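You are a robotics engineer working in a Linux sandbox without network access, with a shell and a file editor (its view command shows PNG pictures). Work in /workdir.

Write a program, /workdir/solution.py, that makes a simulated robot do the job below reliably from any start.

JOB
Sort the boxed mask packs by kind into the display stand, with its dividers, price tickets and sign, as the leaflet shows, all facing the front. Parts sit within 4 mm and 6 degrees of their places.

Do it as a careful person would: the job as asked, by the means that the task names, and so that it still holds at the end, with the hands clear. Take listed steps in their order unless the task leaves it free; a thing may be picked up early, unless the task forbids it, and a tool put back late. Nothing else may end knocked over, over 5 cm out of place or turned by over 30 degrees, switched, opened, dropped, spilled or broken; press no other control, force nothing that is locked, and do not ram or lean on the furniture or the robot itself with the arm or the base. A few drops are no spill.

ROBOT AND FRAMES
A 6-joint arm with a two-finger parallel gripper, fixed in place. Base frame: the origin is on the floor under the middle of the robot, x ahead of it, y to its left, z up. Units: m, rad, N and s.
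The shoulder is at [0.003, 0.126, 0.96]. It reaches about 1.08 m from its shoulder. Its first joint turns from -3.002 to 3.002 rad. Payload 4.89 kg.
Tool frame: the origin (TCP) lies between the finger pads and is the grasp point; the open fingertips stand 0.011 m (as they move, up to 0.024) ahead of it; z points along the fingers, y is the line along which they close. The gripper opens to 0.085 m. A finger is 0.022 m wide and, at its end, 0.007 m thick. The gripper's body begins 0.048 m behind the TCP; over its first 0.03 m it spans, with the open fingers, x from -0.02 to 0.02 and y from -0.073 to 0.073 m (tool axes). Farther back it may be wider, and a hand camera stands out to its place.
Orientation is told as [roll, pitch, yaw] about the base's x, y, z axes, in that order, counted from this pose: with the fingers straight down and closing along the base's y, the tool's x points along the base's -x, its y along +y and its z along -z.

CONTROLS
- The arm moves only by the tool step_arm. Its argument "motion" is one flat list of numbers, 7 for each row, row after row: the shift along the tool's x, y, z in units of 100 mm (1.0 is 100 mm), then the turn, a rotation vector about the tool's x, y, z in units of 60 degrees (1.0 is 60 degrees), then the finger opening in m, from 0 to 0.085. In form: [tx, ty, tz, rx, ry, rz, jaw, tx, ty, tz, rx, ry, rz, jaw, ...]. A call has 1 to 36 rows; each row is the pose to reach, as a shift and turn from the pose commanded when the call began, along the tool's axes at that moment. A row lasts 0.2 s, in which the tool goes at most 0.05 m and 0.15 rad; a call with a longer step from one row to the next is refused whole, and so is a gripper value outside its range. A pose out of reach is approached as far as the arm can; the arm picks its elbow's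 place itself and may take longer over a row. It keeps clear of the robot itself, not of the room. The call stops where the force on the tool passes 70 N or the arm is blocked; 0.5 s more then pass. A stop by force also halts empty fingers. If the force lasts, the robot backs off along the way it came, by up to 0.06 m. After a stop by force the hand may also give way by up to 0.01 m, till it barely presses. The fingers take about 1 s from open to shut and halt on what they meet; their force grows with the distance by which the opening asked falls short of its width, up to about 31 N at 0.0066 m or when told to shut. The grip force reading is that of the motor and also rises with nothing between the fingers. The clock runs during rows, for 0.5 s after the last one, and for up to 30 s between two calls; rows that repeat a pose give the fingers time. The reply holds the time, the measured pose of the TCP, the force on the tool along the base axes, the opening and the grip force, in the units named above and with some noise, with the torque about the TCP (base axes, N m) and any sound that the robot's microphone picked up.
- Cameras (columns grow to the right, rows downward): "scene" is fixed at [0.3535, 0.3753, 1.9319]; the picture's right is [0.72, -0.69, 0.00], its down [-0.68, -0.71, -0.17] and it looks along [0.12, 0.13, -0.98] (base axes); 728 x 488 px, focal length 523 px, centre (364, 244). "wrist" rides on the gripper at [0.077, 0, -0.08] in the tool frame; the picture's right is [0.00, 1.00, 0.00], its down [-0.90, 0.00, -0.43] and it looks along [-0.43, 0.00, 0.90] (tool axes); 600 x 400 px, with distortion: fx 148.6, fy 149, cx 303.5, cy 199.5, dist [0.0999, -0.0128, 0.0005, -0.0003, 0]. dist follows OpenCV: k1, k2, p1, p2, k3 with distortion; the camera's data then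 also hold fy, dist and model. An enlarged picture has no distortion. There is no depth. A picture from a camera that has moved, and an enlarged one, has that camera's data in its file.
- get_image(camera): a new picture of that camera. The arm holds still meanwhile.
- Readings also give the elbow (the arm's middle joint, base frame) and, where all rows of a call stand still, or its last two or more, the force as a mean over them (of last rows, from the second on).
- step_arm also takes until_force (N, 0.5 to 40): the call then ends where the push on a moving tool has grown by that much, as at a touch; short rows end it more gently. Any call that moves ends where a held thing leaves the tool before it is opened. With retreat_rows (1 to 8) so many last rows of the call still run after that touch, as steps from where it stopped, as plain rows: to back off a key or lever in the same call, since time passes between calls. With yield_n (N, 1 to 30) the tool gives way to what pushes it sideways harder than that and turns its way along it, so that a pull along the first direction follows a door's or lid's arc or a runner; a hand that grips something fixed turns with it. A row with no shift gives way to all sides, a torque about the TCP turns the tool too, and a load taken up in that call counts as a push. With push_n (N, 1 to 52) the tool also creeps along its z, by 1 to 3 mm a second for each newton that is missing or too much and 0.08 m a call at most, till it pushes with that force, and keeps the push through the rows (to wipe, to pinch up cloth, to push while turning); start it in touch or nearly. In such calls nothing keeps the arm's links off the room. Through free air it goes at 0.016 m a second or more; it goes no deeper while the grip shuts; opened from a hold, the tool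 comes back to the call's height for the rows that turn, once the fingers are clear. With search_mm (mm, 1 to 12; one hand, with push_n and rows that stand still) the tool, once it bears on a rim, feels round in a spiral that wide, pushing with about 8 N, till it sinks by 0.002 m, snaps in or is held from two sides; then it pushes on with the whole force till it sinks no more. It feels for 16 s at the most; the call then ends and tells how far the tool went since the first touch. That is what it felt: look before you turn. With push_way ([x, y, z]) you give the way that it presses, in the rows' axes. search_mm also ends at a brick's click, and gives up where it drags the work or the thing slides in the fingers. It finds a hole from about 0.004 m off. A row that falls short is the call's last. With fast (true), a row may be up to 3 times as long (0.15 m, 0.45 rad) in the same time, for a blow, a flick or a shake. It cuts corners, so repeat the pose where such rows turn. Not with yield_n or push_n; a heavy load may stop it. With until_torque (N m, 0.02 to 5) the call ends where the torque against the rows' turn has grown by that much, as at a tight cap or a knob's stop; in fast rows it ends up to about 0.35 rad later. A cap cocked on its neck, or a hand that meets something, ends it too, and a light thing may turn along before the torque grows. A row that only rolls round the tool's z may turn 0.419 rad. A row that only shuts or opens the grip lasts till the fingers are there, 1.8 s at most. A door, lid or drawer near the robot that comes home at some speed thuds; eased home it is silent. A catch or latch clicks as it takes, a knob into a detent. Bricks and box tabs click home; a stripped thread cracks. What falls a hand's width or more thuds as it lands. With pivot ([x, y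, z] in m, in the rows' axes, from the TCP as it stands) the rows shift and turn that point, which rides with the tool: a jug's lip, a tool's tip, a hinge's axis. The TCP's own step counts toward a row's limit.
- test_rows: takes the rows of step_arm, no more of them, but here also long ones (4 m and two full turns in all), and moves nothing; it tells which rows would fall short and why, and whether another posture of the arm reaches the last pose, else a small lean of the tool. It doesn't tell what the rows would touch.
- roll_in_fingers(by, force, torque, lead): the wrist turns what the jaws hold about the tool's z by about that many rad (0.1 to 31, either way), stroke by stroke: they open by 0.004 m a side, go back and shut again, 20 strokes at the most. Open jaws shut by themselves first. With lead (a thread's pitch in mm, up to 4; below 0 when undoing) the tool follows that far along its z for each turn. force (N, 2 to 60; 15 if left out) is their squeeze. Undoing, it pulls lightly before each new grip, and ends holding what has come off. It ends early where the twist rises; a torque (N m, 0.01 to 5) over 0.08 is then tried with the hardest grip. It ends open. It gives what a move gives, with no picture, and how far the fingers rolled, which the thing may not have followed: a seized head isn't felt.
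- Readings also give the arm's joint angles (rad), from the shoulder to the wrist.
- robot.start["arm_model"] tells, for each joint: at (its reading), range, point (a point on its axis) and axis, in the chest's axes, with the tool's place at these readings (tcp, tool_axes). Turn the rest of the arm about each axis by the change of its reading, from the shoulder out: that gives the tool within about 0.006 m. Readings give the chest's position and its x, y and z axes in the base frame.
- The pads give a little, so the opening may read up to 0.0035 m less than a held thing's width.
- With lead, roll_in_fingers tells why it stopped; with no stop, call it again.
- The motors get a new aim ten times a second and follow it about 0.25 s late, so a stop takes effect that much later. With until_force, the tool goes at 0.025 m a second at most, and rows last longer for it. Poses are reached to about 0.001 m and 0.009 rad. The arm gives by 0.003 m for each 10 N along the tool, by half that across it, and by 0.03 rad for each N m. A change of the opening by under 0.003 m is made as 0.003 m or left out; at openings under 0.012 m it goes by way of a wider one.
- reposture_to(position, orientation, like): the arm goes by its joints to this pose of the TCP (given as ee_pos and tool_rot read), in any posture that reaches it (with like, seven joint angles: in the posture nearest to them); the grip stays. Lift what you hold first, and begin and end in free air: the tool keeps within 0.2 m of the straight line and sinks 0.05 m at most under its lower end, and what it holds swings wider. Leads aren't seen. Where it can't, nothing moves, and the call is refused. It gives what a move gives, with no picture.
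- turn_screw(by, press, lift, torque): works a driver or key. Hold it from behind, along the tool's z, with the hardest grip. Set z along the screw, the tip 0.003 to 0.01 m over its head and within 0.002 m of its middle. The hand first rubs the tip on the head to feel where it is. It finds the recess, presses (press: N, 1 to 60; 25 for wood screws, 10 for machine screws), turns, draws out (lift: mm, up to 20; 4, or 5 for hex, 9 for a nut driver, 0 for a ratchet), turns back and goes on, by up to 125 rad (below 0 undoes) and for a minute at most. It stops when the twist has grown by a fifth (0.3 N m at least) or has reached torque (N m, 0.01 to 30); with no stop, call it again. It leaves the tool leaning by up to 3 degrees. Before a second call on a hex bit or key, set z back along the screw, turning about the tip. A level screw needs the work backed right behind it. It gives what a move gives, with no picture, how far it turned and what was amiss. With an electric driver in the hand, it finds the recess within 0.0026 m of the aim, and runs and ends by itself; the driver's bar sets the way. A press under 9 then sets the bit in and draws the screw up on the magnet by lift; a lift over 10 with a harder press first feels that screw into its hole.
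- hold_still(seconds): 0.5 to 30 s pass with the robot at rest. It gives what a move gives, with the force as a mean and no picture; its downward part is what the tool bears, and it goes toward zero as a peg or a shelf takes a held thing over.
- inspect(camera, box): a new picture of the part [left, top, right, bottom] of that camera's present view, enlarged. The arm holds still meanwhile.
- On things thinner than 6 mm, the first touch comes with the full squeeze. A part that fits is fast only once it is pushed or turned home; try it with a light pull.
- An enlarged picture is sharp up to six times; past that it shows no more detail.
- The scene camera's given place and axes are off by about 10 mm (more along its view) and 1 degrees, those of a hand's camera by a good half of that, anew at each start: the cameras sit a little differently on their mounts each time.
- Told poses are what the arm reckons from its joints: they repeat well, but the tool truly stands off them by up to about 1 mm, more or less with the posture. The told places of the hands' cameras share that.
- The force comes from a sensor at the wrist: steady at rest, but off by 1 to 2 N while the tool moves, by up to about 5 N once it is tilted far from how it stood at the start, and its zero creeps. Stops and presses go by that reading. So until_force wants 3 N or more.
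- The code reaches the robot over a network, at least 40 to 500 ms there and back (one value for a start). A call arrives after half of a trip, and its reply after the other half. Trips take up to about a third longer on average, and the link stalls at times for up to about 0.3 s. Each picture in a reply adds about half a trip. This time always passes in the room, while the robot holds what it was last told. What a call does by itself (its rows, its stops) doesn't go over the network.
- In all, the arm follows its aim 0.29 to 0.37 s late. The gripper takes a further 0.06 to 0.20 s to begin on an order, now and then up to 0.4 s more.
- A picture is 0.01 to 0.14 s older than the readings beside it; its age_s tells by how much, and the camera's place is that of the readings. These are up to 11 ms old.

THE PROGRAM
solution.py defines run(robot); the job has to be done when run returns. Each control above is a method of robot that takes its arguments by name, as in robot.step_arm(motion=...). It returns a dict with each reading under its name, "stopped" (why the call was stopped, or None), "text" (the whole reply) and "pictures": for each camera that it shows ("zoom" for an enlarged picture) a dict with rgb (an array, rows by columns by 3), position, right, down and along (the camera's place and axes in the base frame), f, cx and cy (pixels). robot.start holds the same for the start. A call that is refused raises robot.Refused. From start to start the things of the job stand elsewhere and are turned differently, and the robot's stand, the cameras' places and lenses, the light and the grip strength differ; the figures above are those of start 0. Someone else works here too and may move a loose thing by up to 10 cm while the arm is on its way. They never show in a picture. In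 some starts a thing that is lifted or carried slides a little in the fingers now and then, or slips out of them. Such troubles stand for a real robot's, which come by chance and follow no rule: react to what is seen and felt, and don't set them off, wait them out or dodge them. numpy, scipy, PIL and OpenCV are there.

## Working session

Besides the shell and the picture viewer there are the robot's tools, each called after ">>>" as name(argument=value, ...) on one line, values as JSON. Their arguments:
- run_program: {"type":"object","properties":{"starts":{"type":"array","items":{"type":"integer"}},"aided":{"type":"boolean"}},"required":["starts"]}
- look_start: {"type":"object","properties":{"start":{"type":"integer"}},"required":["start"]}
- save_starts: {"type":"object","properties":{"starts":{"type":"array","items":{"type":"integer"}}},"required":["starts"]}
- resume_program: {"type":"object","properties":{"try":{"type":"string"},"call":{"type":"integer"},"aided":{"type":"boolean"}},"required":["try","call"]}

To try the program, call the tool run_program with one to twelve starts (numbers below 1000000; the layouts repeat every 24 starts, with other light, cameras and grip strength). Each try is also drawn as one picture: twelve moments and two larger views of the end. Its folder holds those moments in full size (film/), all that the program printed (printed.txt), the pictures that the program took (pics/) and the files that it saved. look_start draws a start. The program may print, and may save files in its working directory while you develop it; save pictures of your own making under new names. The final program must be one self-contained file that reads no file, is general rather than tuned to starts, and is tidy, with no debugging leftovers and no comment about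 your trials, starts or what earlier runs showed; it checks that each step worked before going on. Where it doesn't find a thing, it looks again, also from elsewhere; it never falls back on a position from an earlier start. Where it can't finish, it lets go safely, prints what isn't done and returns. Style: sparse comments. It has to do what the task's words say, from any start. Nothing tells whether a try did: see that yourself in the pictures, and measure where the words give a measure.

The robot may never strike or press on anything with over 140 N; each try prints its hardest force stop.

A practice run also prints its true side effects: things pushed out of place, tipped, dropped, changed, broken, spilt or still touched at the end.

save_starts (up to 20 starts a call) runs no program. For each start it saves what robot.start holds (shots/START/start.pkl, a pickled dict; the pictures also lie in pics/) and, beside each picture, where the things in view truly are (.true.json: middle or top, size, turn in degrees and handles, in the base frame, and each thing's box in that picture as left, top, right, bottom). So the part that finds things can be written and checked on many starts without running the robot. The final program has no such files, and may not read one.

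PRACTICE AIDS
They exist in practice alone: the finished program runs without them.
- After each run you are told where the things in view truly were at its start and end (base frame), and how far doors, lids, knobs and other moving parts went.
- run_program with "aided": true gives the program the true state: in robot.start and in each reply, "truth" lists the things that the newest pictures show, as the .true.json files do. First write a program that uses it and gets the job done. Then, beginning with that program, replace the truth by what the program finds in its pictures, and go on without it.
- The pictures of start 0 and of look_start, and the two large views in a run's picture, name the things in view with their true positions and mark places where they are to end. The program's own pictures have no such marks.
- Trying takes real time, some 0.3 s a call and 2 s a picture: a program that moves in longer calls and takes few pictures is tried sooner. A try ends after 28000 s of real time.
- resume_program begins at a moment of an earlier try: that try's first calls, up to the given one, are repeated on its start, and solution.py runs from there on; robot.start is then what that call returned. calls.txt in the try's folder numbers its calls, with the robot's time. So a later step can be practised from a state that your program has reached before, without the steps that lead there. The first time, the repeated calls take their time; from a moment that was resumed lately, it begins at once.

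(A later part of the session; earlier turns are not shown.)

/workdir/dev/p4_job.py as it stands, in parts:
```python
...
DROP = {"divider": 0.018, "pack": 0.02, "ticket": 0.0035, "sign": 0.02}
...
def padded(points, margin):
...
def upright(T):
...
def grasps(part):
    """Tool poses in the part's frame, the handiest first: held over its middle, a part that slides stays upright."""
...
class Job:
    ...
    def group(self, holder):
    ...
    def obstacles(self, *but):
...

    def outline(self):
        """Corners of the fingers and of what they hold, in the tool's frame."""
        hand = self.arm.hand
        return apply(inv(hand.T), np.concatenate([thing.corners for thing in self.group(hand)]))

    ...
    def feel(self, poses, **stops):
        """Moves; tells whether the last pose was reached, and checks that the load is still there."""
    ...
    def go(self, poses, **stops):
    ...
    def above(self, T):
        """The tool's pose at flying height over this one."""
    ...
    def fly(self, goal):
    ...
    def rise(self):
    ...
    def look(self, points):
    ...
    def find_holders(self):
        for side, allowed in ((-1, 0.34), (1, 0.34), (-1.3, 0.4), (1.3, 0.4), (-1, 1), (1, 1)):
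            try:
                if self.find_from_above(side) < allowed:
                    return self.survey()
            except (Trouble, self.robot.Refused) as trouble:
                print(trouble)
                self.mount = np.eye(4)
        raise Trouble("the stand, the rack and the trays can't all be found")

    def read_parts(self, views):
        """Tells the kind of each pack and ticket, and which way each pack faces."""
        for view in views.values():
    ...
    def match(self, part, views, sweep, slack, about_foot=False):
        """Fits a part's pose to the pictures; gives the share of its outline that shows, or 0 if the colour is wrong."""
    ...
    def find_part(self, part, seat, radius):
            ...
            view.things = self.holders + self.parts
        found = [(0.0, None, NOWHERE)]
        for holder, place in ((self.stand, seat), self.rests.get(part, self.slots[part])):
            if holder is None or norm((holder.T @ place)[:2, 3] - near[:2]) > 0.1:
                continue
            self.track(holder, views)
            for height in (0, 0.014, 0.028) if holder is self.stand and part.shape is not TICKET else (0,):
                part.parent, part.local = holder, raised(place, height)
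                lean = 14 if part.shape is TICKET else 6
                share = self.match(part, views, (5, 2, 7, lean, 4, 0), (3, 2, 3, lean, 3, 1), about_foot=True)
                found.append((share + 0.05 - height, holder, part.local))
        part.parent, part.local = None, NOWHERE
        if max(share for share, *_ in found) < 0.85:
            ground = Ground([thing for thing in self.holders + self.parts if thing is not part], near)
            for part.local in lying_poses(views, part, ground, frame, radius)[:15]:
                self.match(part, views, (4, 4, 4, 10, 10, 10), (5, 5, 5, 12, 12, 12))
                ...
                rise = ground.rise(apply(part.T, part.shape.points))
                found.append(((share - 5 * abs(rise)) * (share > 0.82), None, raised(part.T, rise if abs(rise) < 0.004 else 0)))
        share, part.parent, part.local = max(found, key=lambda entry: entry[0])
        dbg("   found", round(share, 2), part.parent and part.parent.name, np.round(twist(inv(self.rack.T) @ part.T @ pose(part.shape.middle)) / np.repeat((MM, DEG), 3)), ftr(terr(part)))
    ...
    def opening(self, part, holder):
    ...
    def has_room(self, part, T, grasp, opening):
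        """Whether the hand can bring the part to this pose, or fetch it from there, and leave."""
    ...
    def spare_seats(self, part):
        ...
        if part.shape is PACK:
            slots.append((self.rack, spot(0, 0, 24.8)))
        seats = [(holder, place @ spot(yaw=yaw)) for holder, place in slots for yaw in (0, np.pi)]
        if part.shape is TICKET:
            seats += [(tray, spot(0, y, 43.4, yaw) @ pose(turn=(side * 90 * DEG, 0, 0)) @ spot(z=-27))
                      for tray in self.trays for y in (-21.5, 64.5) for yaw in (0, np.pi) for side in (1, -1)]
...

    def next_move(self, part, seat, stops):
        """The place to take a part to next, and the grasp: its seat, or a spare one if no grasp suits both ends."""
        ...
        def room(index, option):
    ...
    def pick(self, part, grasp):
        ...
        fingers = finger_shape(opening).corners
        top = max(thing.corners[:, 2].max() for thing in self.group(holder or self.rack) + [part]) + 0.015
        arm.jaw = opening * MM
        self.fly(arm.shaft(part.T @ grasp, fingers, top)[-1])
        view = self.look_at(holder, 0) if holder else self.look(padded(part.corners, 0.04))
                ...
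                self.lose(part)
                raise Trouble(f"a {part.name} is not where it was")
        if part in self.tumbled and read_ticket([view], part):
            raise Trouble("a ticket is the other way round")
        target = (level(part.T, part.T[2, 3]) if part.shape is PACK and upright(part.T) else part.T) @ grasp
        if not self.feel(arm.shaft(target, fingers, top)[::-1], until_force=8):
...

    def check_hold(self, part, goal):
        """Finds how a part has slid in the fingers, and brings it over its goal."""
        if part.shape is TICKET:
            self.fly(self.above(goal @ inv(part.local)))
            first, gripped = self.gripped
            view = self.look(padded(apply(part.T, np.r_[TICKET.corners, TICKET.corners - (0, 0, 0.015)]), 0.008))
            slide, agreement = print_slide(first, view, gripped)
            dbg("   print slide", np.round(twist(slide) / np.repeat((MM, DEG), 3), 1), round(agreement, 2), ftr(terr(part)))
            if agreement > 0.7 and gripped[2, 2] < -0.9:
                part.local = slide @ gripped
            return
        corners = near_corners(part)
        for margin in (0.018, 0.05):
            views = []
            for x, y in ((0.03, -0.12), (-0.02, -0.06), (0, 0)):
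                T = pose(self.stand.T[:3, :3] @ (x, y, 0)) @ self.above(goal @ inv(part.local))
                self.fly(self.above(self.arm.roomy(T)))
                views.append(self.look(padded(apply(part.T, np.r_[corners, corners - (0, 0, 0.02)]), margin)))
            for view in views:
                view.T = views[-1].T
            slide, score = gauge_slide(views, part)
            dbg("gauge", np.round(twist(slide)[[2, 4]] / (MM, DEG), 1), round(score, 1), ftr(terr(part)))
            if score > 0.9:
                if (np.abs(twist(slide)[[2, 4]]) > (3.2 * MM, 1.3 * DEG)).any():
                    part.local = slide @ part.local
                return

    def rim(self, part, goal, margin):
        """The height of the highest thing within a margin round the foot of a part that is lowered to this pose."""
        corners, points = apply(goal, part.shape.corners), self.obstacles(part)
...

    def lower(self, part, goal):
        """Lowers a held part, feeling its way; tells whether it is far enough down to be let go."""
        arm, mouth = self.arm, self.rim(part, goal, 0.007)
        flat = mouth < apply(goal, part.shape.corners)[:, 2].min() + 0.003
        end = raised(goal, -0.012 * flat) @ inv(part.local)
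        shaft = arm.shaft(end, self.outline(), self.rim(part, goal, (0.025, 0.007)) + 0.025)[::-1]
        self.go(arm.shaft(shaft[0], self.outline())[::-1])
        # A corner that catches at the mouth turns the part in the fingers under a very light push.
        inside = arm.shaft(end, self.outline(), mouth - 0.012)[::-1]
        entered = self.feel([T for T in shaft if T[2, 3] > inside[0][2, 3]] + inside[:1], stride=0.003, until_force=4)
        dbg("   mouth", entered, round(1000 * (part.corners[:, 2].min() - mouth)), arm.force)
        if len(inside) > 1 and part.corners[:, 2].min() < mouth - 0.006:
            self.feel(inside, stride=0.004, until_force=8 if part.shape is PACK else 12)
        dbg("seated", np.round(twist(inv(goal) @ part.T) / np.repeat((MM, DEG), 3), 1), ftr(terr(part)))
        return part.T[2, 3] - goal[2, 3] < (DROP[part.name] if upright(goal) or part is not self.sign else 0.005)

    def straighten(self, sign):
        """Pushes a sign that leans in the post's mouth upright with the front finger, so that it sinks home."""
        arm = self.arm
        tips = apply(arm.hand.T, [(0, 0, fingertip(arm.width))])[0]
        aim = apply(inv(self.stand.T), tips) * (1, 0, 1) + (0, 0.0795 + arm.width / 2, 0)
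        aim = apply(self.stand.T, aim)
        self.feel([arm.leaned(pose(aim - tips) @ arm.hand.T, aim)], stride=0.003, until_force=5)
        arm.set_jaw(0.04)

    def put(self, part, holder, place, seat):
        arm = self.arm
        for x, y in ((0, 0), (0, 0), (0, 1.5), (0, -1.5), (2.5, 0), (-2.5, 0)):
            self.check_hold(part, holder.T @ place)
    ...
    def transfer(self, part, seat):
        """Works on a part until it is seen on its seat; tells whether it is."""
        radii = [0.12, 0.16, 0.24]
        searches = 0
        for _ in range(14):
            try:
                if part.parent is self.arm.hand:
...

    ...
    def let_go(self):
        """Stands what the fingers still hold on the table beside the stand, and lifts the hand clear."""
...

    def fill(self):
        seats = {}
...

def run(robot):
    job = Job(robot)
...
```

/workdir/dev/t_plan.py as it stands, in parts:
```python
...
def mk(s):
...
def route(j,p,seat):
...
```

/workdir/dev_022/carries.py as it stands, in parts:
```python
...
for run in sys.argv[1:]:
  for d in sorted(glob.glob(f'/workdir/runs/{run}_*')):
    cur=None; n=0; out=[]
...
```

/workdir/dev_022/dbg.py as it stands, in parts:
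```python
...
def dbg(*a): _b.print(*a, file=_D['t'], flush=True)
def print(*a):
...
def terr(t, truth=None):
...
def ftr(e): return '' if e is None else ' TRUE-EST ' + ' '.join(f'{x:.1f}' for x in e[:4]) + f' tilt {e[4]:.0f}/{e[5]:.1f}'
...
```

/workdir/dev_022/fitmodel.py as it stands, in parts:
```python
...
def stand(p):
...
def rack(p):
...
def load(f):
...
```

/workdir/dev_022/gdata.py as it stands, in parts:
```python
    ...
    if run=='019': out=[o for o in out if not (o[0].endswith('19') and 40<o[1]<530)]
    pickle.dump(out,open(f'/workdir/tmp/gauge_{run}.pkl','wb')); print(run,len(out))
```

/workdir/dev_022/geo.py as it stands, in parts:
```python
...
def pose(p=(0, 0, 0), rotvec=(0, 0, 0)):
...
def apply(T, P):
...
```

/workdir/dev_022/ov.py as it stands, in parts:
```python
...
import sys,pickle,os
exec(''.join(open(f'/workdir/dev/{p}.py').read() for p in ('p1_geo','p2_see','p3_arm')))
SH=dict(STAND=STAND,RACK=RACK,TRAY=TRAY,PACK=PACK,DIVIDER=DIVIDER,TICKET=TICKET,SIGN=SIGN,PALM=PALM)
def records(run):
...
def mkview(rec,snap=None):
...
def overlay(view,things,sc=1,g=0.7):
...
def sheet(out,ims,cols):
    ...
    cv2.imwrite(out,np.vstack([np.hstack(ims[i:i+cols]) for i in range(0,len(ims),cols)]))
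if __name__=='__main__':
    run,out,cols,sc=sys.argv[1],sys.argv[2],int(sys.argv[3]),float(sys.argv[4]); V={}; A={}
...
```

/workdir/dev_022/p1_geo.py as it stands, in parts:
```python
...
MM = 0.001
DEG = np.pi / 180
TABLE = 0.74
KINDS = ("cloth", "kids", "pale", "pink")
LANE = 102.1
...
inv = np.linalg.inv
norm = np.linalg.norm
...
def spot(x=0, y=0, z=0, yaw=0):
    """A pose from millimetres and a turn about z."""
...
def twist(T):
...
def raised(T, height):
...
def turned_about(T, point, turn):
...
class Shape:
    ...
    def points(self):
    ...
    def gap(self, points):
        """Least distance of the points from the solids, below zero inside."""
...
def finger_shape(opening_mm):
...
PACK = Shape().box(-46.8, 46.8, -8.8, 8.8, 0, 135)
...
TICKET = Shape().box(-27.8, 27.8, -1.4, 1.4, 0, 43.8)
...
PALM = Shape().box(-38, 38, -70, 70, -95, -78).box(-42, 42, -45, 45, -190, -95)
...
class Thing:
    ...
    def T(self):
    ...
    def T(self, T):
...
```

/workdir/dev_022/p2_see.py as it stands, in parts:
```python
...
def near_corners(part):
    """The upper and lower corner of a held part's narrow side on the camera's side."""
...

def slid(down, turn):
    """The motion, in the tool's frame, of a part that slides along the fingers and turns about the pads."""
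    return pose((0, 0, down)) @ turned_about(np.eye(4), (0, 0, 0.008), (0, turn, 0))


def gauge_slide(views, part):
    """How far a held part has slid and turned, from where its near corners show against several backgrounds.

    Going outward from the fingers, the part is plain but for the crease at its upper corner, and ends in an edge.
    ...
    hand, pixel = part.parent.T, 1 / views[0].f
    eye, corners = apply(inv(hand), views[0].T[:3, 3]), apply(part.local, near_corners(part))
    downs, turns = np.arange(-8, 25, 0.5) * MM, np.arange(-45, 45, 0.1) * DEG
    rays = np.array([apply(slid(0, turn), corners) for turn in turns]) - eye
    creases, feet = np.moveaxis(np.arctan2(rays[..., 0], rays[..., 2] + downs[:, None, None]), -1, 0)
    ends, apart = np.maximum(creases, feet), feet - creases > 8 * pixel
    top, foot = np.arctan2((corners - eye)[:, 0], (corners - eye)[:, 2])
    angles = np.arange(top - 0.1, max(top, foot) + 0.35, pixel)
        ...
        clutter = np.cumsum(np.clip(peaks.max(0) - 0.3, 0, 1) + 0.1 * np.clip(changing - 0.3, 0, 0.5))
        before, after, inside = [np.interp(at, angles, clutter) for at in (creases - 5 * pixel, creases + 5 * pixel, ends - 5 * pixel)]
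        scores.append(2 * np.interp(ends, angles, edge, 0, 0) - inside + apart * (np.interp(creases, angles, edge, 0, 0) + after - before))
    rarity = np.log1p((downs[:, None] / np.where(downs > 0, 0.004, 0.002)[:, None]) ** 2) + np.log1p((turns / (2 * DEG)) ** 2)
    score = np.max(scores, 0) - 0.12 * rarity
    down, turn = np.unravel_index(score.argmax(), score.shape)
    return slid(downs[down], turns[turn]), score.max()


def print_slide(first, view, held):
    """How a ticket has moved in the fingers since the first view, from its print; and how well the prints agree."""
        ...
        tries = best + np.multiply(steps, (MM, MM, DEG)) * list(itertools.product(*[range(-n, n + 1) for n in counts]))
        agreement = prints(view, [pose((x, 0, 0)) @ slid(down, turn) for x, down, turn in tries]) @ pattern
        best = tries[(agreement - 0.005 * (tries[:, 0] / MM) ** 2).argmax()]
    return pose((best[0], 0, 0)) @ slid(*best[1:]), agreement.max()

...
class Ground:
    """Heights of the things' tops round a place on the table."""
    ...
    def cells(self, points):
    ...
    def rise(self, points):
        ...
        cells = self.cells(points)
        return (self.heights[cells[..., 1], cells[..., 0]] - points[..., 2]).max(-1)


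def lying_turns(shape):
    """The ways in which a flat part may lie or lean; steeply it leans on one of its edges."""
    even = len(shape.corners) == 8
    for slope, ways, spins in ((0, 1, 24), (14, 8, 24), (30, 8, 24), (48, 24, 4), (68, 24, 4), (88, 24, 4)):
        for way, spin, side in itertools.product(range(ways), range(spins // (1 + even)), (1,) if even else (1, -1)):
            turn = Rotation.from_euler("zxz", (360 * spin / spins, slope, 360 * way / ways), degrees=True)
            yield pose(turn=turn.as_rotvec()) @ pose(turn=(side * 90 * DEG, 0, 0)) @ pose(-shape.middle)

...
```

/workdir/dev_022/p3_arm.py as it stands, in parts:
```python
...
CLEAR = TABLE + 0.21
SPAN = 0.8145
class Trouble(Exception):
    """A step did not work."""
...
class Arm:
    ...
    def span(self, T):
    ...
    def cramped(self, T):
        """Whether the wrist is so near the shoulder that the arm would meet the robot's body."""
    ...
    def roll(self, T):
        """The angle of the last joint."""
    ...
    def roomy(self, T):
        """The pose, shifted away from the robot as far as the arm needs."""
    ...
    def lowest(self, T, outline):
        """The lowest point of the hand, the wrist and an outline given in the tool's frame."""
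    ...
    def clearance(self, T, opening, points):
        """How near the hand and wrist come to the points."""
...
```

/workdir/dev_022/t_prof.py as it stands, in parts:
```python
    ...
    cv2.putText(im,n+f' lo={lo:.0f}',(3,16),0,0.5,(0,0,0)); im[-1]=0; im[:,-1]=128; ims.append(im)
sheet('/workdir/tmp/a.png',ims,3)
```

```bash
cd /workdir; python - <<'E'
p='/workdir/dev/p2_see.py'; s=open(p).read()
s=s.replace('''def slid(down, turn):
    """The motion, in the tool's frame, of a part that slides along the fingers and turns about the pads."""
    return pose((0, 0, down)) @ turned_about(np.eye(4), (0, 0, 0.008), (0, turn, 0))
''','''def slid(held, down, turn):
    """The motion, in the tool's frame, of a held part that slides toward its foot and turns about the pads."""
    return turned_about(np.eye(4), (0, 0, 0.008), (0, turn, 0)) @ pose(-down * held[:3, 2])
''')
s=s.replace('''    rays = np.array([apply(slid(0, turn), corners) for turn in turns]) - eye
    creases, feet = np.moveaxis(np.arctan2(rays[..., 0], rays[..., 2] + downs[:, None, None]), -1, 0)
    ends, apart = np.maximum(creases, feet), feet - creases > 8 * pixel
''','''    sunk = corners - downs[:, None, None] * part.local[:3, 2]
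    rays = np.stack([apply(slid(part.local, 0, turn), sunk) for turn in turns], 1) - eye
    creases, feet = np.moveaxis(np.arctan2(rays[..., 0], rays[..., 2]), -1, 0)
    ends, apart = np.maximum(creases, feet), feet - creases > 16 * pixel
''')
s=s.replace("(creases - 5 * pixel, creases + 5 * pixel, ends - 5 * pixel)","(creases - 7 * pixel, creases + 7 * pixel, ends - 10 * pixel)")
s=s.replace("return slid(downs[down], turns[turn]), score.max()","return slid(part.local, downs[down], turns[turn]), score.max()")
s=s.replace("@ slid(down, turn) for x, down, turn in tries]","@ slid(held, down, turn) for x, down, turn in tries]")
s=s.replace("@ slid(*best[1:]), agreement.max()","@ slid(held, *best[1:]), agreement.max()")
open(p,'w').write(s)
E
cat > dev/t_gauge.py <<'E'
import sys,glob; sys.path.insert(0,'/workdir/dev')
from ov import *
def cases(runs):
    for run in runs:
        for d,n,recs,truth in pickle.load(open(f'/workdir/tmp/gauge_{run}.pkl','rb')):
            vs=[mkview(r) for r in recs]; th=vs[-1][1]; p=[t for t in th if t.parent is th[0]][0]; views=[v for v,_ in vs]
            for v in views: v.T=views[-1].T
            yield d,n,views,p,truth
def true_off(p,truth):
    c=apply(p.T,p.shape.middle); x=min(truth or [dict(centre=c+1,tilt=0)],key=lambda x:norm(c-x['centre']))
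    e=(x['centre']-c)@p.T[:3,:3]/MM
    return (e,x['tilt']) if norm(e)<45 and abs(e[1])<6 else None
if __name__=='__main__':
    ims=[];errs=[];k=0
    for d,n,views,p,truth in cases(sys.argv[1].split(',')):
        if p.shape is TICKET or d=='022_start48' and n>58 and n<400: continue
        t0=true_off(p,truth); L=p.local; s,score=gauge_slide(views,p); k+=1
        turn=twist(s)[4]; down=-twist(inv(L)@inv(slid(L,0,turn))@s@L)[2]
        p.local=s@L; t=true_off(p,truth)
        line=f'{d[1:3]}_{d[9:]} v{n} {p.paint} g{L[0,2]:.1f} down {down*1000:.1f} turn {turn/DEG:.1f} s {score:.2f}'
        if t: errs.append([*t[0],t[1]-np.arccos(min(1,p.T[2,2]))/DEG]); line+=f' err {np.round(errs[-1],1)}'+(f' was {np.round(t0[0][[0,2]],1)} {t0[1]}' if t0 else '')
        bad=(t and (abs(t[0][0])>2.6 or abs(t[0][2])>4.5 or abs(errs[-1][3])>2.5)) or score<0.9 or (not t and (abs(turn)>2*DEG or abs(down)>0.003))
        if bad or f'{d[9:]}:{n}' in sys.argv[2:]:
            print(line); im=overlay(views[0],[p],0.6)[:,110:250]; im2=overlay(views[2],[p],0.6)[:,110:250]; im=np.hstack([im,im2]); cv2.putText(im,f'{d[9:]}:{n}',(3,16),0,0.5,(0,0,255),2); ims.append(im)
    if ims: sheet('/workdir/tmp/a.png',ims[:16],4)
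    e=np.array(errs); ok=np.abs(e[:,3])<6; print(k,len(e),ok.sum(),np.round(e[ok].mean(0),1),np.round(e[ok].std(0),1),np.round(np.abs(e[ok]).max(0),1))
E
(python dev/t_gauge.py 021 > tmp/p1.txt & python dev/t_gauge.py 022 46:172 > tmp/p2.txt; wait); cat tmp/p1.txt tmp/p2.txt
```

```text
21_26 v49 kids g0.1 down -7.5 turn 0.2 s 3.19 err [-0.3  0.7 -7.7 -0.1] was [-0.5 -0.2] 0
21_26 v67 pale g0.0 down 4.0 turn 0.2 s 3.62
21_30 v19 divider g-0.0 down -2.0 turn 4.7 s 3.28 err [ 2.   0.  -5.4  1. ] was [ 0.4 -4.8] 6
21_30 v55 kids g-0.0 down 4.0 turn -0.2 s 3.88
21_33 v53 kids g0.2 down -8.0 turn 0.0 s 2.45 err [ 0.3 -0.1 -7.4 -0.1] was [0.3 0.6] 0
21_45 v71 pale g0.0 down 7.5 turn 0.2 s 3.69
21_45 v83 pale g-0.0 down 4.5 turn 0.4 s 3.23
130 90 90 [ 0.6 -0.3 -1.  -0.2] [1.  0.6 1.4 0.4] [2.5 1.6 7.7 1.1]
22_35 v67 pale g-0.0 down -3.0 turn 0.1 s 3.51
22_35 v85 pink g0.0 down 6.5 turn 0.4 s 2.74
22_41 v59 kids g0.5 down 0.0 turn -0.1 s 2.79 err [-4.4  0.5 -3.   2.7] was [-4.3 -3. ] 3
22_41 v66 kids g0.6 down -0.0 turn 0.0 s 1.98 err [-12.4  -0.8  -8.    8.7] was [-12.4  -8. ] 9
22_46 v172 sign g0.3 down 2.0 turn 0.0 s 2.26 err [ 0.8 -0.7  1.7 -0.2] was [ 0.8 -0.3] 9
22_48 v46 cloth g-0.7 down 23.5 turn 16.0 s 1.83 err [-5.2  0.5 -2.6  5.5] was [ 18.  -31.9] 22
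22_48 v49 cloth g-0.7 down 23.5 turn 16.1 s 2.74 err [-4.7  0.4 -2.6  5.5] was [ 18.7 -31.7] 22
22_48 v52 cloth g-0.9 down 24.0 turn -12.3 s 2.09 err [-4.9 -0.4 -2.2 -6. ] was [-21.2 -17.6] 6
22_48 v55 cloth g-0.9 down 24.0 turn -12.1 s 2.93 err [-4.6 -0.2 -2.1 -5.1] was [-20.6 -17.8] 7
22_48 v58 cloth g-0.9 down 24.5 turn -9.3 s 2.97 err [-4.2 -0.7 -2.1 -7.3] was [-16.7 -20.5] 2
127 93 90 [ 0.1  0.1 -0.9  0. ] [1.3 0.7 1.1 1.1] [5.2 1.6 4.3 5.5]
```

```bash
cd /workdir; python dev/ov.py 022_start41 tmp/a.png 4 0.6 56b 58b 59b 61b; python dev/ov.py 021_start26 tmp/b.png 4 0.6 49b 50b 51b; python dev/ov.py 021_start33 tmp/c.png 4 0.6 53b 54b 55b; python - <<'E'
import cv2,numpy as np
cv2.imwrite('/workdir/tmp/a.png',np.vstack([cv2.imread(f'/workdir/tmp/{n}.png') for n in 'abc']))
E
grep -n "gauge\|HELD" runs/022_start41/dbg.txt | sed -n 7,20p | cut -c1-120
```

```text
108:gauge [-0.5  0.2] 3.2  TRUE-EST 0.4 1.0 0.3 -0.2 tilt 1/0.3
121:   HELD t=342.9 w=0.0175 z=0.211  TRUE-EST 0.4 0.6 -4.1 0.1 tilt 2/0.4
122:gauge [-0.5 -4.6] 1.4  TRUE-EST 0.8 0.5 -3.8 0.1 tilt 2/0.3
124:   HELD t=344.9 w=0.0175 z=0.167  TRUE-EST -4.6 0.7 -2.3 -0.0 tilt 3/0.3
126:   HELD t=348.0 w=0.0175 z=0.143  TRUE-EST -4.1 1.3 -2.3 0.0 tilt 4/0.3
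129:   HELD t=350.3 w=0.0175 z=0.210  TRUE-EST -4.2 0.5 -2.4 -0.4 tilt 3/0.0
130:   HELD t=352.0 w=0.0175 z=0.210  TRUE-EST -3.8 1.1 -2.6 0.1 tilt 3/0.0
131:   HELD t=353.5 w=0.0175 z=0.211  TRUE-EST -4.5 1.0 -3.3 0.2 tilt 3/0.5
132:gauge [ 0.  -0.1] 2.8  TRUE-EST -4.3 0.5 -3.0 0.1 tilt 3/0.4
134:   HELD t=355.4 w=0.0175 z=0.167  TRUE-EST -4.0 0.3 -2.4 0.1 tilt 3/0.1
136:   HELD t=358.7 w=0.0175 z=0.142  TRUE-EST -4.1 0.6 -2.6 -0.0 tilt 4/0.3
139:   HELD t=361.0 w=0.0175 z=0.211  TRUE-EST -2.3 0.6 -10.3 0.1 tilt 1/0.6
140:   HELD t=362.5 w=0.0175 z=0.210  TRUE-EST -1.9 0.5 -11.6 0.2 tilt 0/0.1
141:   HELD t=364.0 w=0.0175 z=0.210  TRUE-EST -1.7 1.2 -10.8 0.2 tilt 0/0.2
```

View /workdir/tmp/a.png

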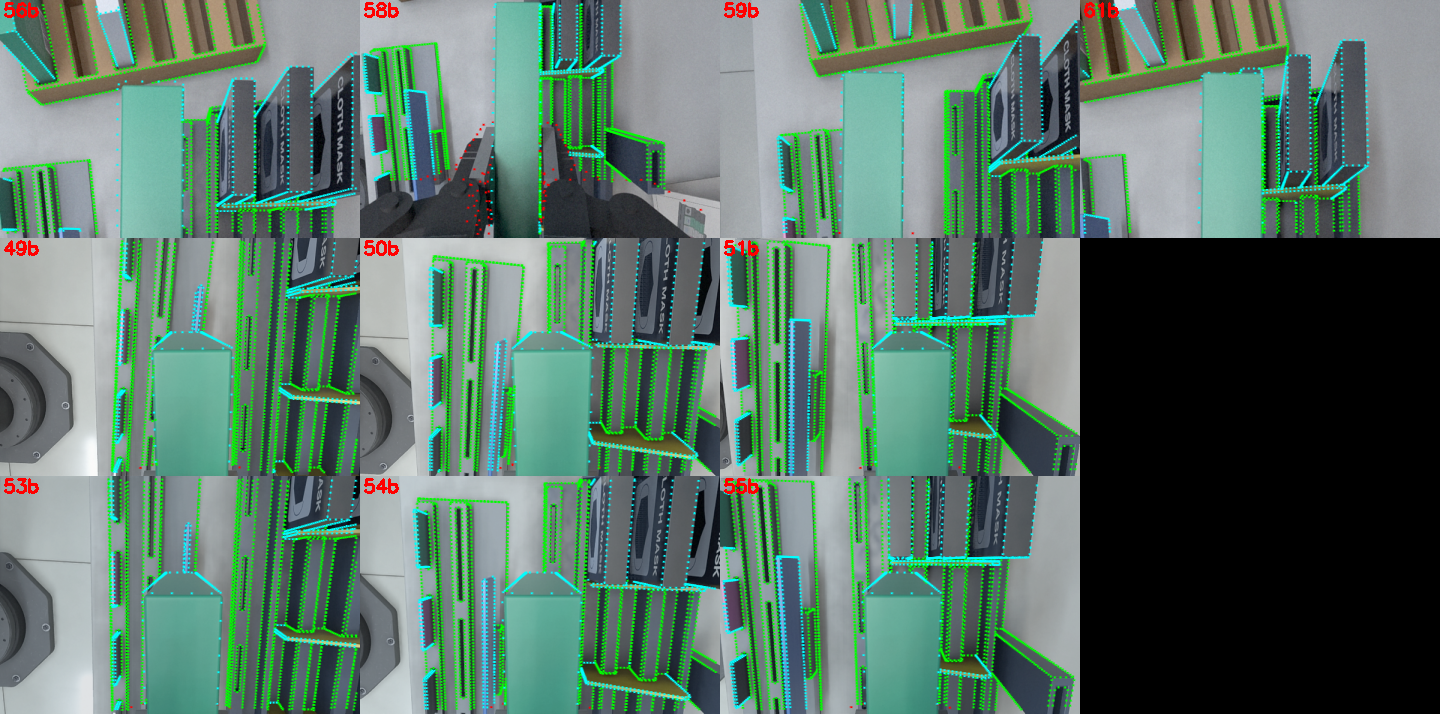

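```bash
cd /workdir; cat > tmp/g1.py <<'E'
import sys,inspect; sys.path.insert(0,'/workdir/dev')
from t_gauge import *
import t_gauge, ov
src=open('/workdir/dev/p2_see.py').read(); src=src[src.index('def gauge_slide'):src.index('def print_slide')].replace('    rarity =','    globals().update(LOC=locals())\n    rarity =')
exec(src)
for d,n,views,p,truth in cases(['021']):
    if (d[-2:],n) in (('26',49),('33',53)):
        s,sc=gauge_slide(views,p); L=LOC; px=L['pixel']
        print('top',round((L['top']-L['angles'][0])/px),'foot',round((L['foot']-L['angles'][0])/px))
        for k in L['peaks']: print([(i,round(float(x),2)) for i,x in enumerate(k[:120]) if x>0.3])
        S=np.max(L['scores'],0); print(np.round(S.max(1)[:24],1))
E
python tmp/g1.py
```

```text
top 56 foot 82
[(51, 0.99), (82, 0.88)]
[(51, 0.99), (83, 0.93)]
[(51, 0.98), (83, 0.84), (92, 0.99), (98, 1.0), (107, 0.99)]
[3.5 3.5 3.5 3.4 3.3 3.2 3.1 3.  2.9 2.8 2.8 2.7 2.7 2.7 2.6 2.6 2.6 2.6
 2.6 2.5 2.3 2.2 2.  2. ]
top 57 foot 90
[(51, 0.98), (89, 0.85)]
[(51, 0.98), (89, 0.92)]
[(51, 0.98), (89, 0.8), (96, 0.6), (103, 0.99), (108, 1.0), (114, 0.99)]
[2.8 2.8 2.7 2.7 2.5 2.4 2.3 2.2 2.1 2.  2.  1.9 1.9 1.9 1.9 1.9 2.  1.9
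 2.  2.  2.  2.  1.9 1.9]
```

```bash
cd /workdir; python - <<'E'
p='/workdir/dev/p2_see.py'; s=open(p).read()
s=s.replace('''def gauge_slide(views, part):
    """How far a held part has slid and turned, from where its near corners show against several backgrounds.
''','''def gauge_slide(views, part, held):
    """How far a part has slid and turned from where it was held, from its near corners against several backgrounds.
''')
s=s.replace("apply(part.local, near_corners(part))\n    downs, turns = np.arange(-8, 25, 0.5)","apply(held, near_corners(part))\n    downs, turns = np.arange(-2, 28, 0.5)")
s=s.replace("* part.local[:3, 2]\n    rays = np.stack([apply(slid(part.local, 0, turn), sunk)","* held[:3, 2]\n    rays = np.stack([apply(slid(held, 0, turn), sunk)")
s=s.replace("return slid(part.local, downs[down], turns[turn])","return slid(held, downs[down], turns[turn])")
s=s.replace("np.log1p((downs[:, None] / np.where(downs > 0, 0.004, 0.002)[:, None]) ** 2) + np.log1p((turns / (2 * DEG)) ** 2)","np.log1p((downs[:, None] / 0.005) ** 2) + np.log1p((turns / (1.5 * DEG)) ** 2)")
open(p,'w').write(s)

p='/workdir/dev/p4_job.py'; s=open(p).read()
a=s.index('    def check_hold(self'); b=s.index('    def rim(self')
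s=s[:a]+'''    def check_hold(self, part, goal):
        """Finds how a part has slid in the fingers, and brings it over its goal."""
        first, held = self.gripped
        if part.shape is TICKET:
            self.fly(self.above(goal @ inv(part.local)))
            view = self.look(padded(apply(part.T, np.r_[TICKET.corners, TICKET.corners - (0, 0, 0.015)]), 0.008))
            slide, agreement = print_slide(first, view, held)
            dbg("   print slide", np.round(twist(slide) / np.repeat((MM, DEG), 3), 1), round(agreement, 2), ftr(terr(part)))
            if agreement > 0.7 and held[2, 2] < -0.9:
                part.local = slide @ held
            return
        corners = np.r_[near_corners(part), near_corners(part) - (0, 0, 0.02)]
        corners = np.r_[apply(held, corners), apply(part.local, corners)]
        for margin in (0.018, 0.05):
            views = []
            for x, y in ((0.03, -0.12), (-0.02, -0.06), (0, 0)):
                T = pose(self.stand.T[:3, :3] @ (x, y, 0)) @ self.above(goal @ inv(part.local))
                self.fly(self.above(self.arm.roomy(T)))
                views.append(self.look(padded(apply(self.arm.hand.T, corners), margin)))
            for view in views:
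                view.T = views[-1].T
            slide, score = gauge_slide(views, part, held)
            off = twist(inv(held) @ slide @ held @ pose(part.shape.middle)) - np.r_[part.shape.middle, 0, 0, 0]
            dbg("gauge", np.round(off[[2, 4]] / (-MM, DEG), 1), round(score, 1), ftr(terr(part)))
            if score > 0.9:
                part.local = slide @ held if abs(off[2]) > 3.2 * MM or abs(off[4]) > 1.3 * DEG else held
                return

'''+s[b:]
a=s.index('    def lower(self'); b=s.index('    def straighten(self')
s=s[:a]+'''    def lower(self, part, goal):
        """Lowers a held part, feeling its way; tells whether it is far enough down to be let go."""
        arm, mouth = self.arm, self.rim(part, goal, 0.007)
        flat = mouth < apply(goal, part.shape.corners)[:, 2].min() + 0.003
        end = raised(goal, -0.012 * flat) @ inv(part.local)
        shaft = arm.shaft(end, self.outline(), self.rim(part, goal, (0.025, 0.007)) + 0.025)[::-1]
        self.go(arm.shaft(shaft[0], self.outline())[::-1])
        inside = arm.shaft(end, self.outline(), mouth - 0.012)[::-1]
        entry = [T for T in shaft if T[2, 3] > inside[0][2, 3]] + inside[:1]
        if part.shape is TICKET and not flat:
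            for y in (0, 1.2, -1.2, 2.4, -2.4):
                aside = pose(goal[:3, 1] * y * MM)
                if self.feel([aside @ T for T in entry], stride=0.003, until_force=10) or part.corners[:, 2].min() < mouth - 0.004:
                    break
                dbg("   probe", y, round(1000 * (part.corners[:, 2].min() - mouth), 1))
                entry = [raised(inside[0], arm.hand.T[2, 3] + 0.004 - inside[0][2, 3]), inside[0]]
                self.go([raised(arm.hand.T, 0.004)])
        else:
            # A corner that catches at the mouth turns the part in the fingers under a very light push.
            self.feel(entry, stride=0.003, until_force=4)
        dbg("   mouth", round(1000 * (part.corners[:, 2].min() - mouth)), arm.force)
        if len(inside) > 1 and part.corners[:, 2].min() < mouth - 0.006:
            self.feel(inside, stride=0.004, until_force=8 if part.shape is PACK else 12)
        dbg("seated", np.round(twist(inv(goal) @ part.T) / np.repeat((MM, DEG), 3), 1), ftr(terr(part)))
        leaning = part is self.sign and not upright(goal)
        return flat or part.T[2, 3] - goal[2, 3] < (0.005 if leaning else DROP[part.name])

'''+s[b:]
s=s.replace('''        top = max(thing.corners[:, 2].max() for thing in self.group(holder or self.rack) + [part]) + 0.015
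''','''        top = max(thing.corners[:, 2].max() for thing in self.group(holder or self.rack) + [part]) + 0.015
        top = max(top, CLEAR) if self.missing else top
''')
open(p,'w').write(s)
p='/workdir/dev/t_gauge.py'; s=open(p).read()
s=s.replace("s,score=gauge_slide(views,p)","s,score=gauge_slide(views,p,L)")
open(p,'w').write(s)
E
(python dev/t_gauge.py 021,018 > tmp/p1.txt & python dev/t_gauge.py 022,019 46:172 41:55 > tmp/p2.txt; wait); cat tmp/p1.txt tmp/p2.txt | grep -v "down [3-9]\.. turn -\?0\.. s [23]...$" | cut -c1-120
```

```text
21_30 v19 divider g-0.0 down -2.0 turn 4.7 s 3.28 err [ 2.   0.  -5.4  1. ] was [ 0.4 -4.8] 6
18_14 v45 pale g-0.1 down 3.0 turn -4.9 s 2.48
18_14 v58 pink g-0.1 down 3.5 turn -5.9 s 3.69
18_15 v17 divider g-0.1 down -1.5 turn -22.5 s 2.29 err [-4.  -0.  -0.8  5.6] was [-0.7  6.2] 28
18_15 v21 divider g-0.1 down -2.0 turn -20.7 s 1.55 err [-3.7  0.9  2.2 14.5] was [-1.8  9.2] 35
18_15 v25 divider g-0.1 down -1.5 turn -20.5 s 1.57 err [-4.   1.3  3.6 16.5] was [-2.4  9.9] 37
18_16 v77 pale g0.1 down 2.5 turn 14.6 s 1.45 err [ 8.9  0.2 22.4 15.8] was [ 1.3 18.3] 31
18_23 v53 kids g-0.1 down 6.5 turn -4.7 s 3.49
18_23 v60 pale g0.1 down -1.0 turn 12.2 s 1.47
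18_5 v14 divider g-0.1 down -0.0 turn -22.7 s 2.23 err [-4.5 -0.7  3.1 16.3] was [-2.4  8.3] 39
18_5 v18 divider g-0.1 down 2.0 turn -22.9 s 2.36 err [-4.1 -1.2  4.8 16.1] was [-2.   8.2] 39
18_5 v22 divider g-0.1 down 1.5 turn -23.1 s 2.34 err [-3.9 -1.4  4.3 16. ] was [-1.7  8.3] 39
18_6 v56 pale g-0.1 down 5.0 turn -5.5 s 2.45
18_6 v66 pink g-0.1 down 4.0 turn -3.8 s 2.53
156 110 104 [ 0.5 -0.2 -0.9 -0.1] [1.1 0.6 1.  0.7] [4.  1.6 5.4 5.6]
22_41 v55 kids g0.4 down 3.0 turn 0.3 s 1.61 err [ 1.1  0.5 -0.9  1.7] was [ 0.8 -3.8] 2
22_41 v59 kids g0.5 down 0.0 turn -0.1 s 2.79 err [-4.4  0.5 -3.   2.7] was [-4.3 -3. ] 3
22_41 v66 kids g0.6 down -0.0 turn 0.0 s 1.98 err [-12.4  -0.8  -8.    8.7] was [-12.4  -8. ] 9
22_46 v172 sign g0.3 down 2.0 turn 0.0 s 2.27 err [ 0.8 -0.7  1.7 -0.2] was [ 0.8 -0.3] 9
22_48 v46 cloth g-0.7 down 23.5 turn 16.0 s 1.81 err [-5.2  0.5 -2.6  5.5] was [ 18.  -31.9] 22
22_48 v49 cloth g-0.7 down 23.5 turn 16.1 s 2.73 err [-4.7  0.4 -2.6  5.5] was [ 18.7 -31.7] 22
22_48 v52 cloth g-0.9 down 24.0 turn -12.3 s 2.07 err [-4.9 -0.4 -2.2 -6. ] was [-21.2 -17.6] 6
22_48 v55 cloth g-0.9 down 24.0 turn -12.1 s 2.92 err [-4.6 -0.2 -2.1 -5.1] was [-20.6 -17.8] 7
22_48 v58 cloth g-0.9 down 24.5 turn -9.3 s 2.96 err [-4.2 -0.7 -2.1 -7.3] was [-16.7 -20.5] 2
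19_15 v79 pale g0.1 down -0.0 turn 15.1 s 1.41
19_15 v108 pale g-0.1 down 3.5 turn -6.3 s 2.50
19_15 v120 pink g0.0 down 3.5 turn -5.8 s 2.93
19_16 v71 kids g-0.0 down 5.0 turn -4.8 s 1.86
19_16 v93 pale g-0.1 down 2.5 turn -4.6 s 2.52
19_16 v109 pink g0.1 down 1.0 turn 12.6 s 1.52
19_16 v132 pink g-0.1 down 3.5 turn -5.1 s 2.49
19_16 v272 sign g-0.0 down 22.0 turn 19.2 s 2.04 err [-5.3  0.3 39.  -1.9] was [-11.1   4.5] 17
19_18 v56 kids g-0.3 down -1.0 turn -3.9 s 1.22 err [ 4.9 -0.2 24.6 33. ] was [ 3.4 25.6] 37
19_18 v78 pale g0.0 down 4.5 turn -5.1 s 3.34
19_18 v96 pink g-0.0 down 3.5 turn 5.7 s 2.71
19_18 v102 pink g-0.0 down 6.0 turn -6.7 s 3.21
19_19 v37 cloth g-0.3 down -1.5 turn -0.2 s 2.30 err [ 1.7 -0.7 -5.6  1.7] was [ 1.5 -4.1] 2
19_19 v532 pale g-0.0 down 4.0 turn 3.0 s 2.48
19_19 v538 pink g0.0 down 5.0 turn -5.1 s 2.87
19_19 v554 pink g0.1 down -1.0 turn 14.1 s 1.40 err [ 9.9 -0.  16.5 14. ] was [ 2.1 15.9] 28
19_19 v558 pink g0.6 down -1.0 turn -0.6 s 2.01 err [-11.3   0.6  -8.5  62.5] was [-11.1  -7.7] 63
19_19 v567 pink g-0.6 down -2.0 turn 0.7 s 2.03 err [ -0.4  -0.9  -1.1 179.1] was [0.3 0.6] 180
19_5 v67 pale g-0.0 down 5.0 turn 2.4 s 2.98
19_5 v91 pink g-0.0 down 4.5 turn -4.9 s 2.54
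19_7 v53 kids g0.1 down -0.5 turn 14.2 s 1.43 err [ 7.5  0.2 18.  11.7] was [-0.  17.5] 26
19_7 v57 kids g0.6 down -2.0 turn -0.9 s 1.93 err [-11.3  -0.1  -7.8  59. ] was [-10.9  -6. ] 60
19_7 v61 kids g0.0 down 8.5 turn 2.9 s 2.84 err [ 23.4  -0.  -11.4  25.2] was [ 22.2 -20. ] 28
19_7 v65 kids g0.2 down 0.0 turn 0.0 s 1.16 err [  2.2   0.3 -39.4  36.7] was [  2.2 -39.4] 37
234 162 151 [ 0.3  0.  -0.6 -0. ] [1.2 0.8 3.4 0.9] [ 5.3  2.3 39.   5.5]
```

```bash
cd /workdir; cat > dev/t_lying.py <<'E'
# t_lying.py [RUN]: lying tickets of a run, replanned offline
import sys; a=sys.argv[1:]; sys.argv=['x']; sys.path.insert(0,'/workdir/dev')
from t_plan import *
import ov,glob,os,collections
def states(run):
    fn=f'/workdir/tmp/lying_{run}.pkl'
    if not os.path.exists(fn):
        out=[]
        for d in sorted(glob.glob(f'/workdir/runs/{run}_*')):
            seen=set(); best={}
            for r in ov.records(d):
                if r[0]=='align' and r[-1][r[2][0]][3] is None and r[2][0]>4 and r[5]>0.85:
                    i=r[2][0]
                    if i in best and best[i][0]<r[1]-2: continue
                    if i not in best or r[5]>best[i][1]: best[i]=(r[1],r[5],r[-1])
            out+=[(int(d.split('start')[1]),i,b[2]) for i,b in best.items()]
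        pickle.dump(out,open(fn,'wb'))
    for s,i,snap in pickle.load(open(fn,'rb')):
        j=mk(s%24)
        for t,(n,sh,paint,par,local) in list(zip(j.things,snap))[1:]: t.paint,t.parent,t.local=paint,None if par is None else j.things[par],local
        p=j.things[i]
        g=Ground([t for t in j.holders+j.parts if t is not p],p.T[:3,3]); rise=g.rise(apply(p.T,p.shape.points)); p.local=raised(p.T,rise if abs(rise)<.004 else 0)
        yield s,j,p
def why(j,p):
    out=collections.Counter(); others=j.obstacles(p); arm=j.arm; op=j.opening(p,None); best=-9
    for g in grasps(p):
        T=p.T@g
        k='span' if arm.span(T)>SPAN else 'cramped' if arm.cramped(T) else 'roll' if abs(arm.roll(T))>2.95 else 'table' if arm.lowest(T,finger_shape(op).corners)[2]<TABLE else None
        if k is None:
            loc=apply(inv(T),others); f,pm=finger_shape(op).gap(loc),PALM.gap(loc)-.004
            k='finger%d'%(f*1000) if f<.002 else 'palm%d'%(pm*1000) if pm<.002 else 'wrist' if arm.clearance(T,op,others)<.002 else 'ok' if j.has_room(p,p.T,g,op) else 'shaft'
        out[k]+=1
    return dict(out)
if __name__=='__main__':
    for s,j,p in states(a[0]):
        if p.shape is not TICKET: continue
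        c=p.T@pose(p.shape.middle); seat=spot((KINDS.index(p.paint)-1.5)*LANE,-81,10); t0=time.time()
        print(s,p.paint,'rack',np.round((inv(j.rack.T)@c)[:3,3]*1000),'r %.2f'%norm(c[:2,3]),'slope %d'%(np.arccos(abs(c[2,1]))/DEG),why(j,p),route(j,p,seat),'%.0fs'%(time.time()-t0),flush=True)
E
python dev/t_lying.py 022
```

```text
34 cloth rack [-181.  119.    6.] r 0.77 slope 7 {'table': 28, 'roll': 8, 'span': 16, 'palm-3': 1, 'ok': 6, 'palm-20': 2, 'palm-9': 1, 'palm-22': 1, 'palm0': 1} !! 5s
34 pale rack [13. 14. 20.] r 0.63 slope 48 {'span': 36, 'roll': 14, 'table': 9, 'finger-5': 2, 'finger-4': 2, 'finger-7': 1} !! 9s
35 kids rack [-100.  -81.    5.] r 0.56 slope 7 {'cramped': 30, 'table': 10, 'roll': 15, 'ok': 5, 'span': 4} F-90d41>t>B-43d28>r>F13d22 9s
37 kids rack [-148.  -78.    4.] r 0.64 slope 4 {'table': 38, 'roll': 6, 'span': 10, 'ok': 10} F-90d41>t>B-34d27>r>F13d25 9s
38 cloth rack [-109.  109.    2.] r 0.69 slope 2 {'span': 46, 'roll': 9, 'table': 4, 'palm-6': 1, 'ok': 1, 'palm-13': 1, 'palm-2': 1, 'palm-14': 1} !! 5s
39 cloth rack [  90. -100.    3.] r 0.55 slope 4 {'roll': 12, 'table': 42, 'ok': 10} !! 4s
39 kids rack [38. 86.  2.] r 0.74 slope 2 {'table': 40, 'span': 14, 'finger-13': 2, 'finger-14': 4, 'finger-10': 2, 'finger-7': 2} !! 6s
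41 cloth rack [ 46. -64.  11.] r 0.58 slope 25 {'table': 15, 'cramped': 14, 'roll': 20, 'span': 10, 'ok': 5} !! 4s
41 kids rack [-133.   52.    6.] r 0.75 slope 10 {'span': 52, 'table': 2, 'finger0': 2, 'palm0': 1, 'shaft': 2, 'finger-9': 2, 'palm-9': 1, 'finger-13': 2} !! 6s
46 pink rack [ 220. -101.    4.] r 0.62 slope 2 {'roll': 3, 'table': 45, 'span': 6, 'ok': 10} F-90d41>t>B-34d27>r>F13d25 12s
48 cloth rack [ 47. -17.  42.] r 0.68 slope 53 {'table': 24, 'span': 20, 'finger-14': 4, 'roll': 1, 'finger-11': 1, 'finger-7': 2, 'finger-3': 4, 'finger-2': 4, 'finger-1': 2, 'finger0': 2} !! 4s
48 kids rack [-233.  -27.    1.] r 0.75 slope 1 {'table': 21, 'roll': 26, 'span': 12, 'ok': 5} F-75d36>t>B-43d28>r>F13d25 6s
48 pale rack [266. -67.   2.] r 0.65 slope 2 {'span': 34, 'roll': 8, 'table': 12, 'ok': 10} F-90d41>t>B-34d27>r>F13d25 8s
48 pink rack [-93. -70.   6.] r 0.65 slope 13 {'table': 25, 'roll': 17, 'span': 12, 'ok': 9, 'palm-1': 1} F-90d41>t>B-34d27>r>F13d25 9s
```

```bash
cd /workdir; python - <<'E'
p='/workdir/dev/p2_see.py'; s=open(p).read()
s=s.replace('''        return (self.heights[cells[..., 1], cells[..., 0]] - points[..., 2]).max(-1)
''','''        return (self.heights[cells[..., 1], cells[..., 0]] - points[..., 2]).max(-1)

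    def settled(self, part):
        """The pose near the part's own in which it rests lowest."""
        middle, steps = apply(part.T, part.shape.middle), np.arange(-12, 13) * 0.8 * DEG
        poses = [turned_about(part.T, middle, (x, y, 0)) for x in steps for y in steps]
        rises = self.rise(np.array([apply(T, part.shape.points) for T in poses]))
        best = (rises + 0.004 * np.hypot(steps[:, None], steps).ravel()).argmin()
        return raised(poses[best], rises[best]) if abs(rises[best]) < 0.006 else part.T
''')
open(p,'w').write(s)

p='/workdir/dev/p4_job.py'; s=open(p).read()
s=s.replace('''                lean = 14 if part.shape is TICKET else 6
                share = self.match(part, views, (5, 2, 7, lean, 4, 0), (3, 2, 3, lean, 3, 1), about_foot=True)
''','''                sweep = (7, 2, 8, 14, 12, 0) if part.shape is TICKET else (5, 2, 7, 6, 4, 0)
                if part.shape is PACK and holder is self.rack:
                    sweep = (35, 4, 2, 2, 2, 0)
                share = self.match(part, views, sweep, np.maximum(sweep, 1), about_foot=True)
''')
s=s.replace('''            ground = Ground([thing for thing in self.holders + self.parts if thing is not part], near)
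''','''            ground = self.ground(part, near)
''')
s=s.replace('''                found.append(((share - 5 * abs(rise)) * (share > 0.82), None, raised(part.T, rise if abs(rise) < 0.004 else 0)))
''','''                if share > 0.82:
                    found.append((share - 5 * abs(rise), None, ground.settled(part)))
''')
s=s.replace('''    def outline(self):
        """Corners of the fingers''','''    def ground(self, part, place):
        return Ground([thing for thing in self.holders + self.parts if thing is not part], place)

    def outline(self):
        """Corners of the fingers''')
s=s.replace('''                raise Trouble(f"a {part.name} is not where it was")
''','''                raise Trouble(f"a {part.name} is not where it was")
            if abs(part.T[2, 1]) > 0.5:
                part.T = self.ground(part, part.T[:3, 3]).settled(part)
''')
s=s.replace('''            slots.append((self.rack, spot(0, 0, 24.8)))
''','''            slots.append((self.rack, spot(0, 0, 24.8)))
        if part.shape is TICKET:
            slots += [(self.rack, spot(x, 0, 7)) for x in (-135, 135)]
''')
s=s.replace('''        radii = [0.12, 0.16, 0.24]
        searches = 0
        for _ in range(14):
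''','''        radii, searches, troubles = (0.12, 0.16, 0.24), 0, []
        for _ in range(16):
''')
s=s.replace('''            except (Trouble, self.robot.Refused) as trouble:
                print(trouble)
        return False
''','''            except (Trouble, self.robot.Refused) as trouble:
                print(trouble)
                troubles.append(str(trouble))
                if troubles.count(str(trouble)) > 3:
                    break
        return False
''')
a=s.index('    def fill(self):'); b=s.index('def run(robot)')
s=s[:a]+'''    def attempt(self, part, seat):
        if self.transfer(part, seat):
            self.done.add(part)
        self.let_go()

    def fill(self):
        """Goes through the leaflet; what could not be placed is tried again at the end, when there is more room."""
        seats = {}
        for parts, seat in self.steps():
            parts = sorted((part for part in parts if part not in seats),
                           key=lambda part: (part.local[0, 0] > 0, -norm(part.T[:2, 3])))
            part = next((part for part in parts if self.next_move(part, seat, 0)), parts[0])
            seats[part] = seat
            self.attempt(part, seat)
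        for part, seat in seats.items():
            if part not in self.done:
                self.attempt(part, seat)


'''+s[b:]
open(p,'w').write(s)

p='/workdir/dev/t_lying.py'; s=open(p).read()
s=s.replace("rise=g.rise(apply(p.T,p.shape.points)); p.local=raised(p.T,rise if abs(rise)<.004 else 0)","p.local=g.settled(p)")
s=s.replace("why(j,p),route(j,p,seat),'%.0fs'%(time.time()-t0),flush=True)","""end=' ')
        L0=p.local; r=route(j,p,seat); print(r,end=' ')
        if '!!' in r:
            p.parent,p.local=None,L0
            for t in j.tickets:
                if t is not p: t.parent,t.local=j.stand,spot((KINDS.index(t.paint)-1.5)*LANE,-81,10)
            j.sign.parent,j.sign.local=j.stand,spot(0,82,164); w=why(j,p); r=route(j,p,seat); print('LATER',r,w if '!!' in r else '',end=' ')
        print('%.0fs'%(time.time()-t0),flush=True)""")
open(p,'w').write(s)
E
python dev/t_lying.py 022
```

```text
34 cloth rack [-181.  119.    5.] r 0.77 slope 10 !! LATER F-90d41>t>B-43d28>r>F13d25  25s
34 pale rack [13. 14. 20.] r 0.63 slope 48 !! LATER !! {'span': 36, 'roll': 14, 'table': 9, 'finger-4': 5} 24s
35 kids rack [-100.  -81.    2.] r 0.56 slope 0 F-90d41>t>B-43d28>r>F13d22 11s
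37 kids rack [-148.  -78.    2.] r 0.64 slope 0 F-90d41>t>B-34d27>r>F13d25 10s
38 cloth rack [-109.  109.    1.] r 0.69 slope 0 !! LATER B-90d41>t>B-34d27>r>F13d25  23s
39 cloth rack [  90. -100.    1.] r 0.55 slope 0 !! LATER F-90d41>t>F-52d29>r>F13d25  21s
39 kids rack [38. 86.  1.] r 0.74 slope 0 !! LATER !! {'table': 37, 'roll': 3, 'span': 14, 'finger-4': 4, 'finger-5': 6} 20s
41 cloth rack [ 46. -64.  10.] r 0.58 slope 24 !! LATER F-90d41>t>F-52d29>r>F13d25  24s
41 kids rack [-133.   52.    3.] r 0.75 slope 5 !! LATER B-90d41>t>B-43d28>r>F13d25  24s
46 pink rack [ 220. -101.    3.] r 0.62 slope 0 F-90d41>t>B-34d27>r>F13d25 15s
48 cloth rack [ 47. -17.  37.] r 0.68 slope 40 !! LATER !! {'table': 15, 'span': 30, 'finger-7': 1, 'roll': 2, 'finger-6': 1, 'finger-3': 5, 'finger-2': 2, 'finger0': 8} 19s
48 kids rack [-233.  -27.    1.] r 0.75 slope 0 F-75d36>t>B-43d28>r>F13d25 9s
48 pale rack [266. -67.   1.] r 0.65 slope 0 F-90d41>t>B-34d27>r>F13d25 10s
48 pink rack [-93. -70.   2.] r 0.65 slope 3 F-90d41>t>B-34d27>r>F13d25 10s
```

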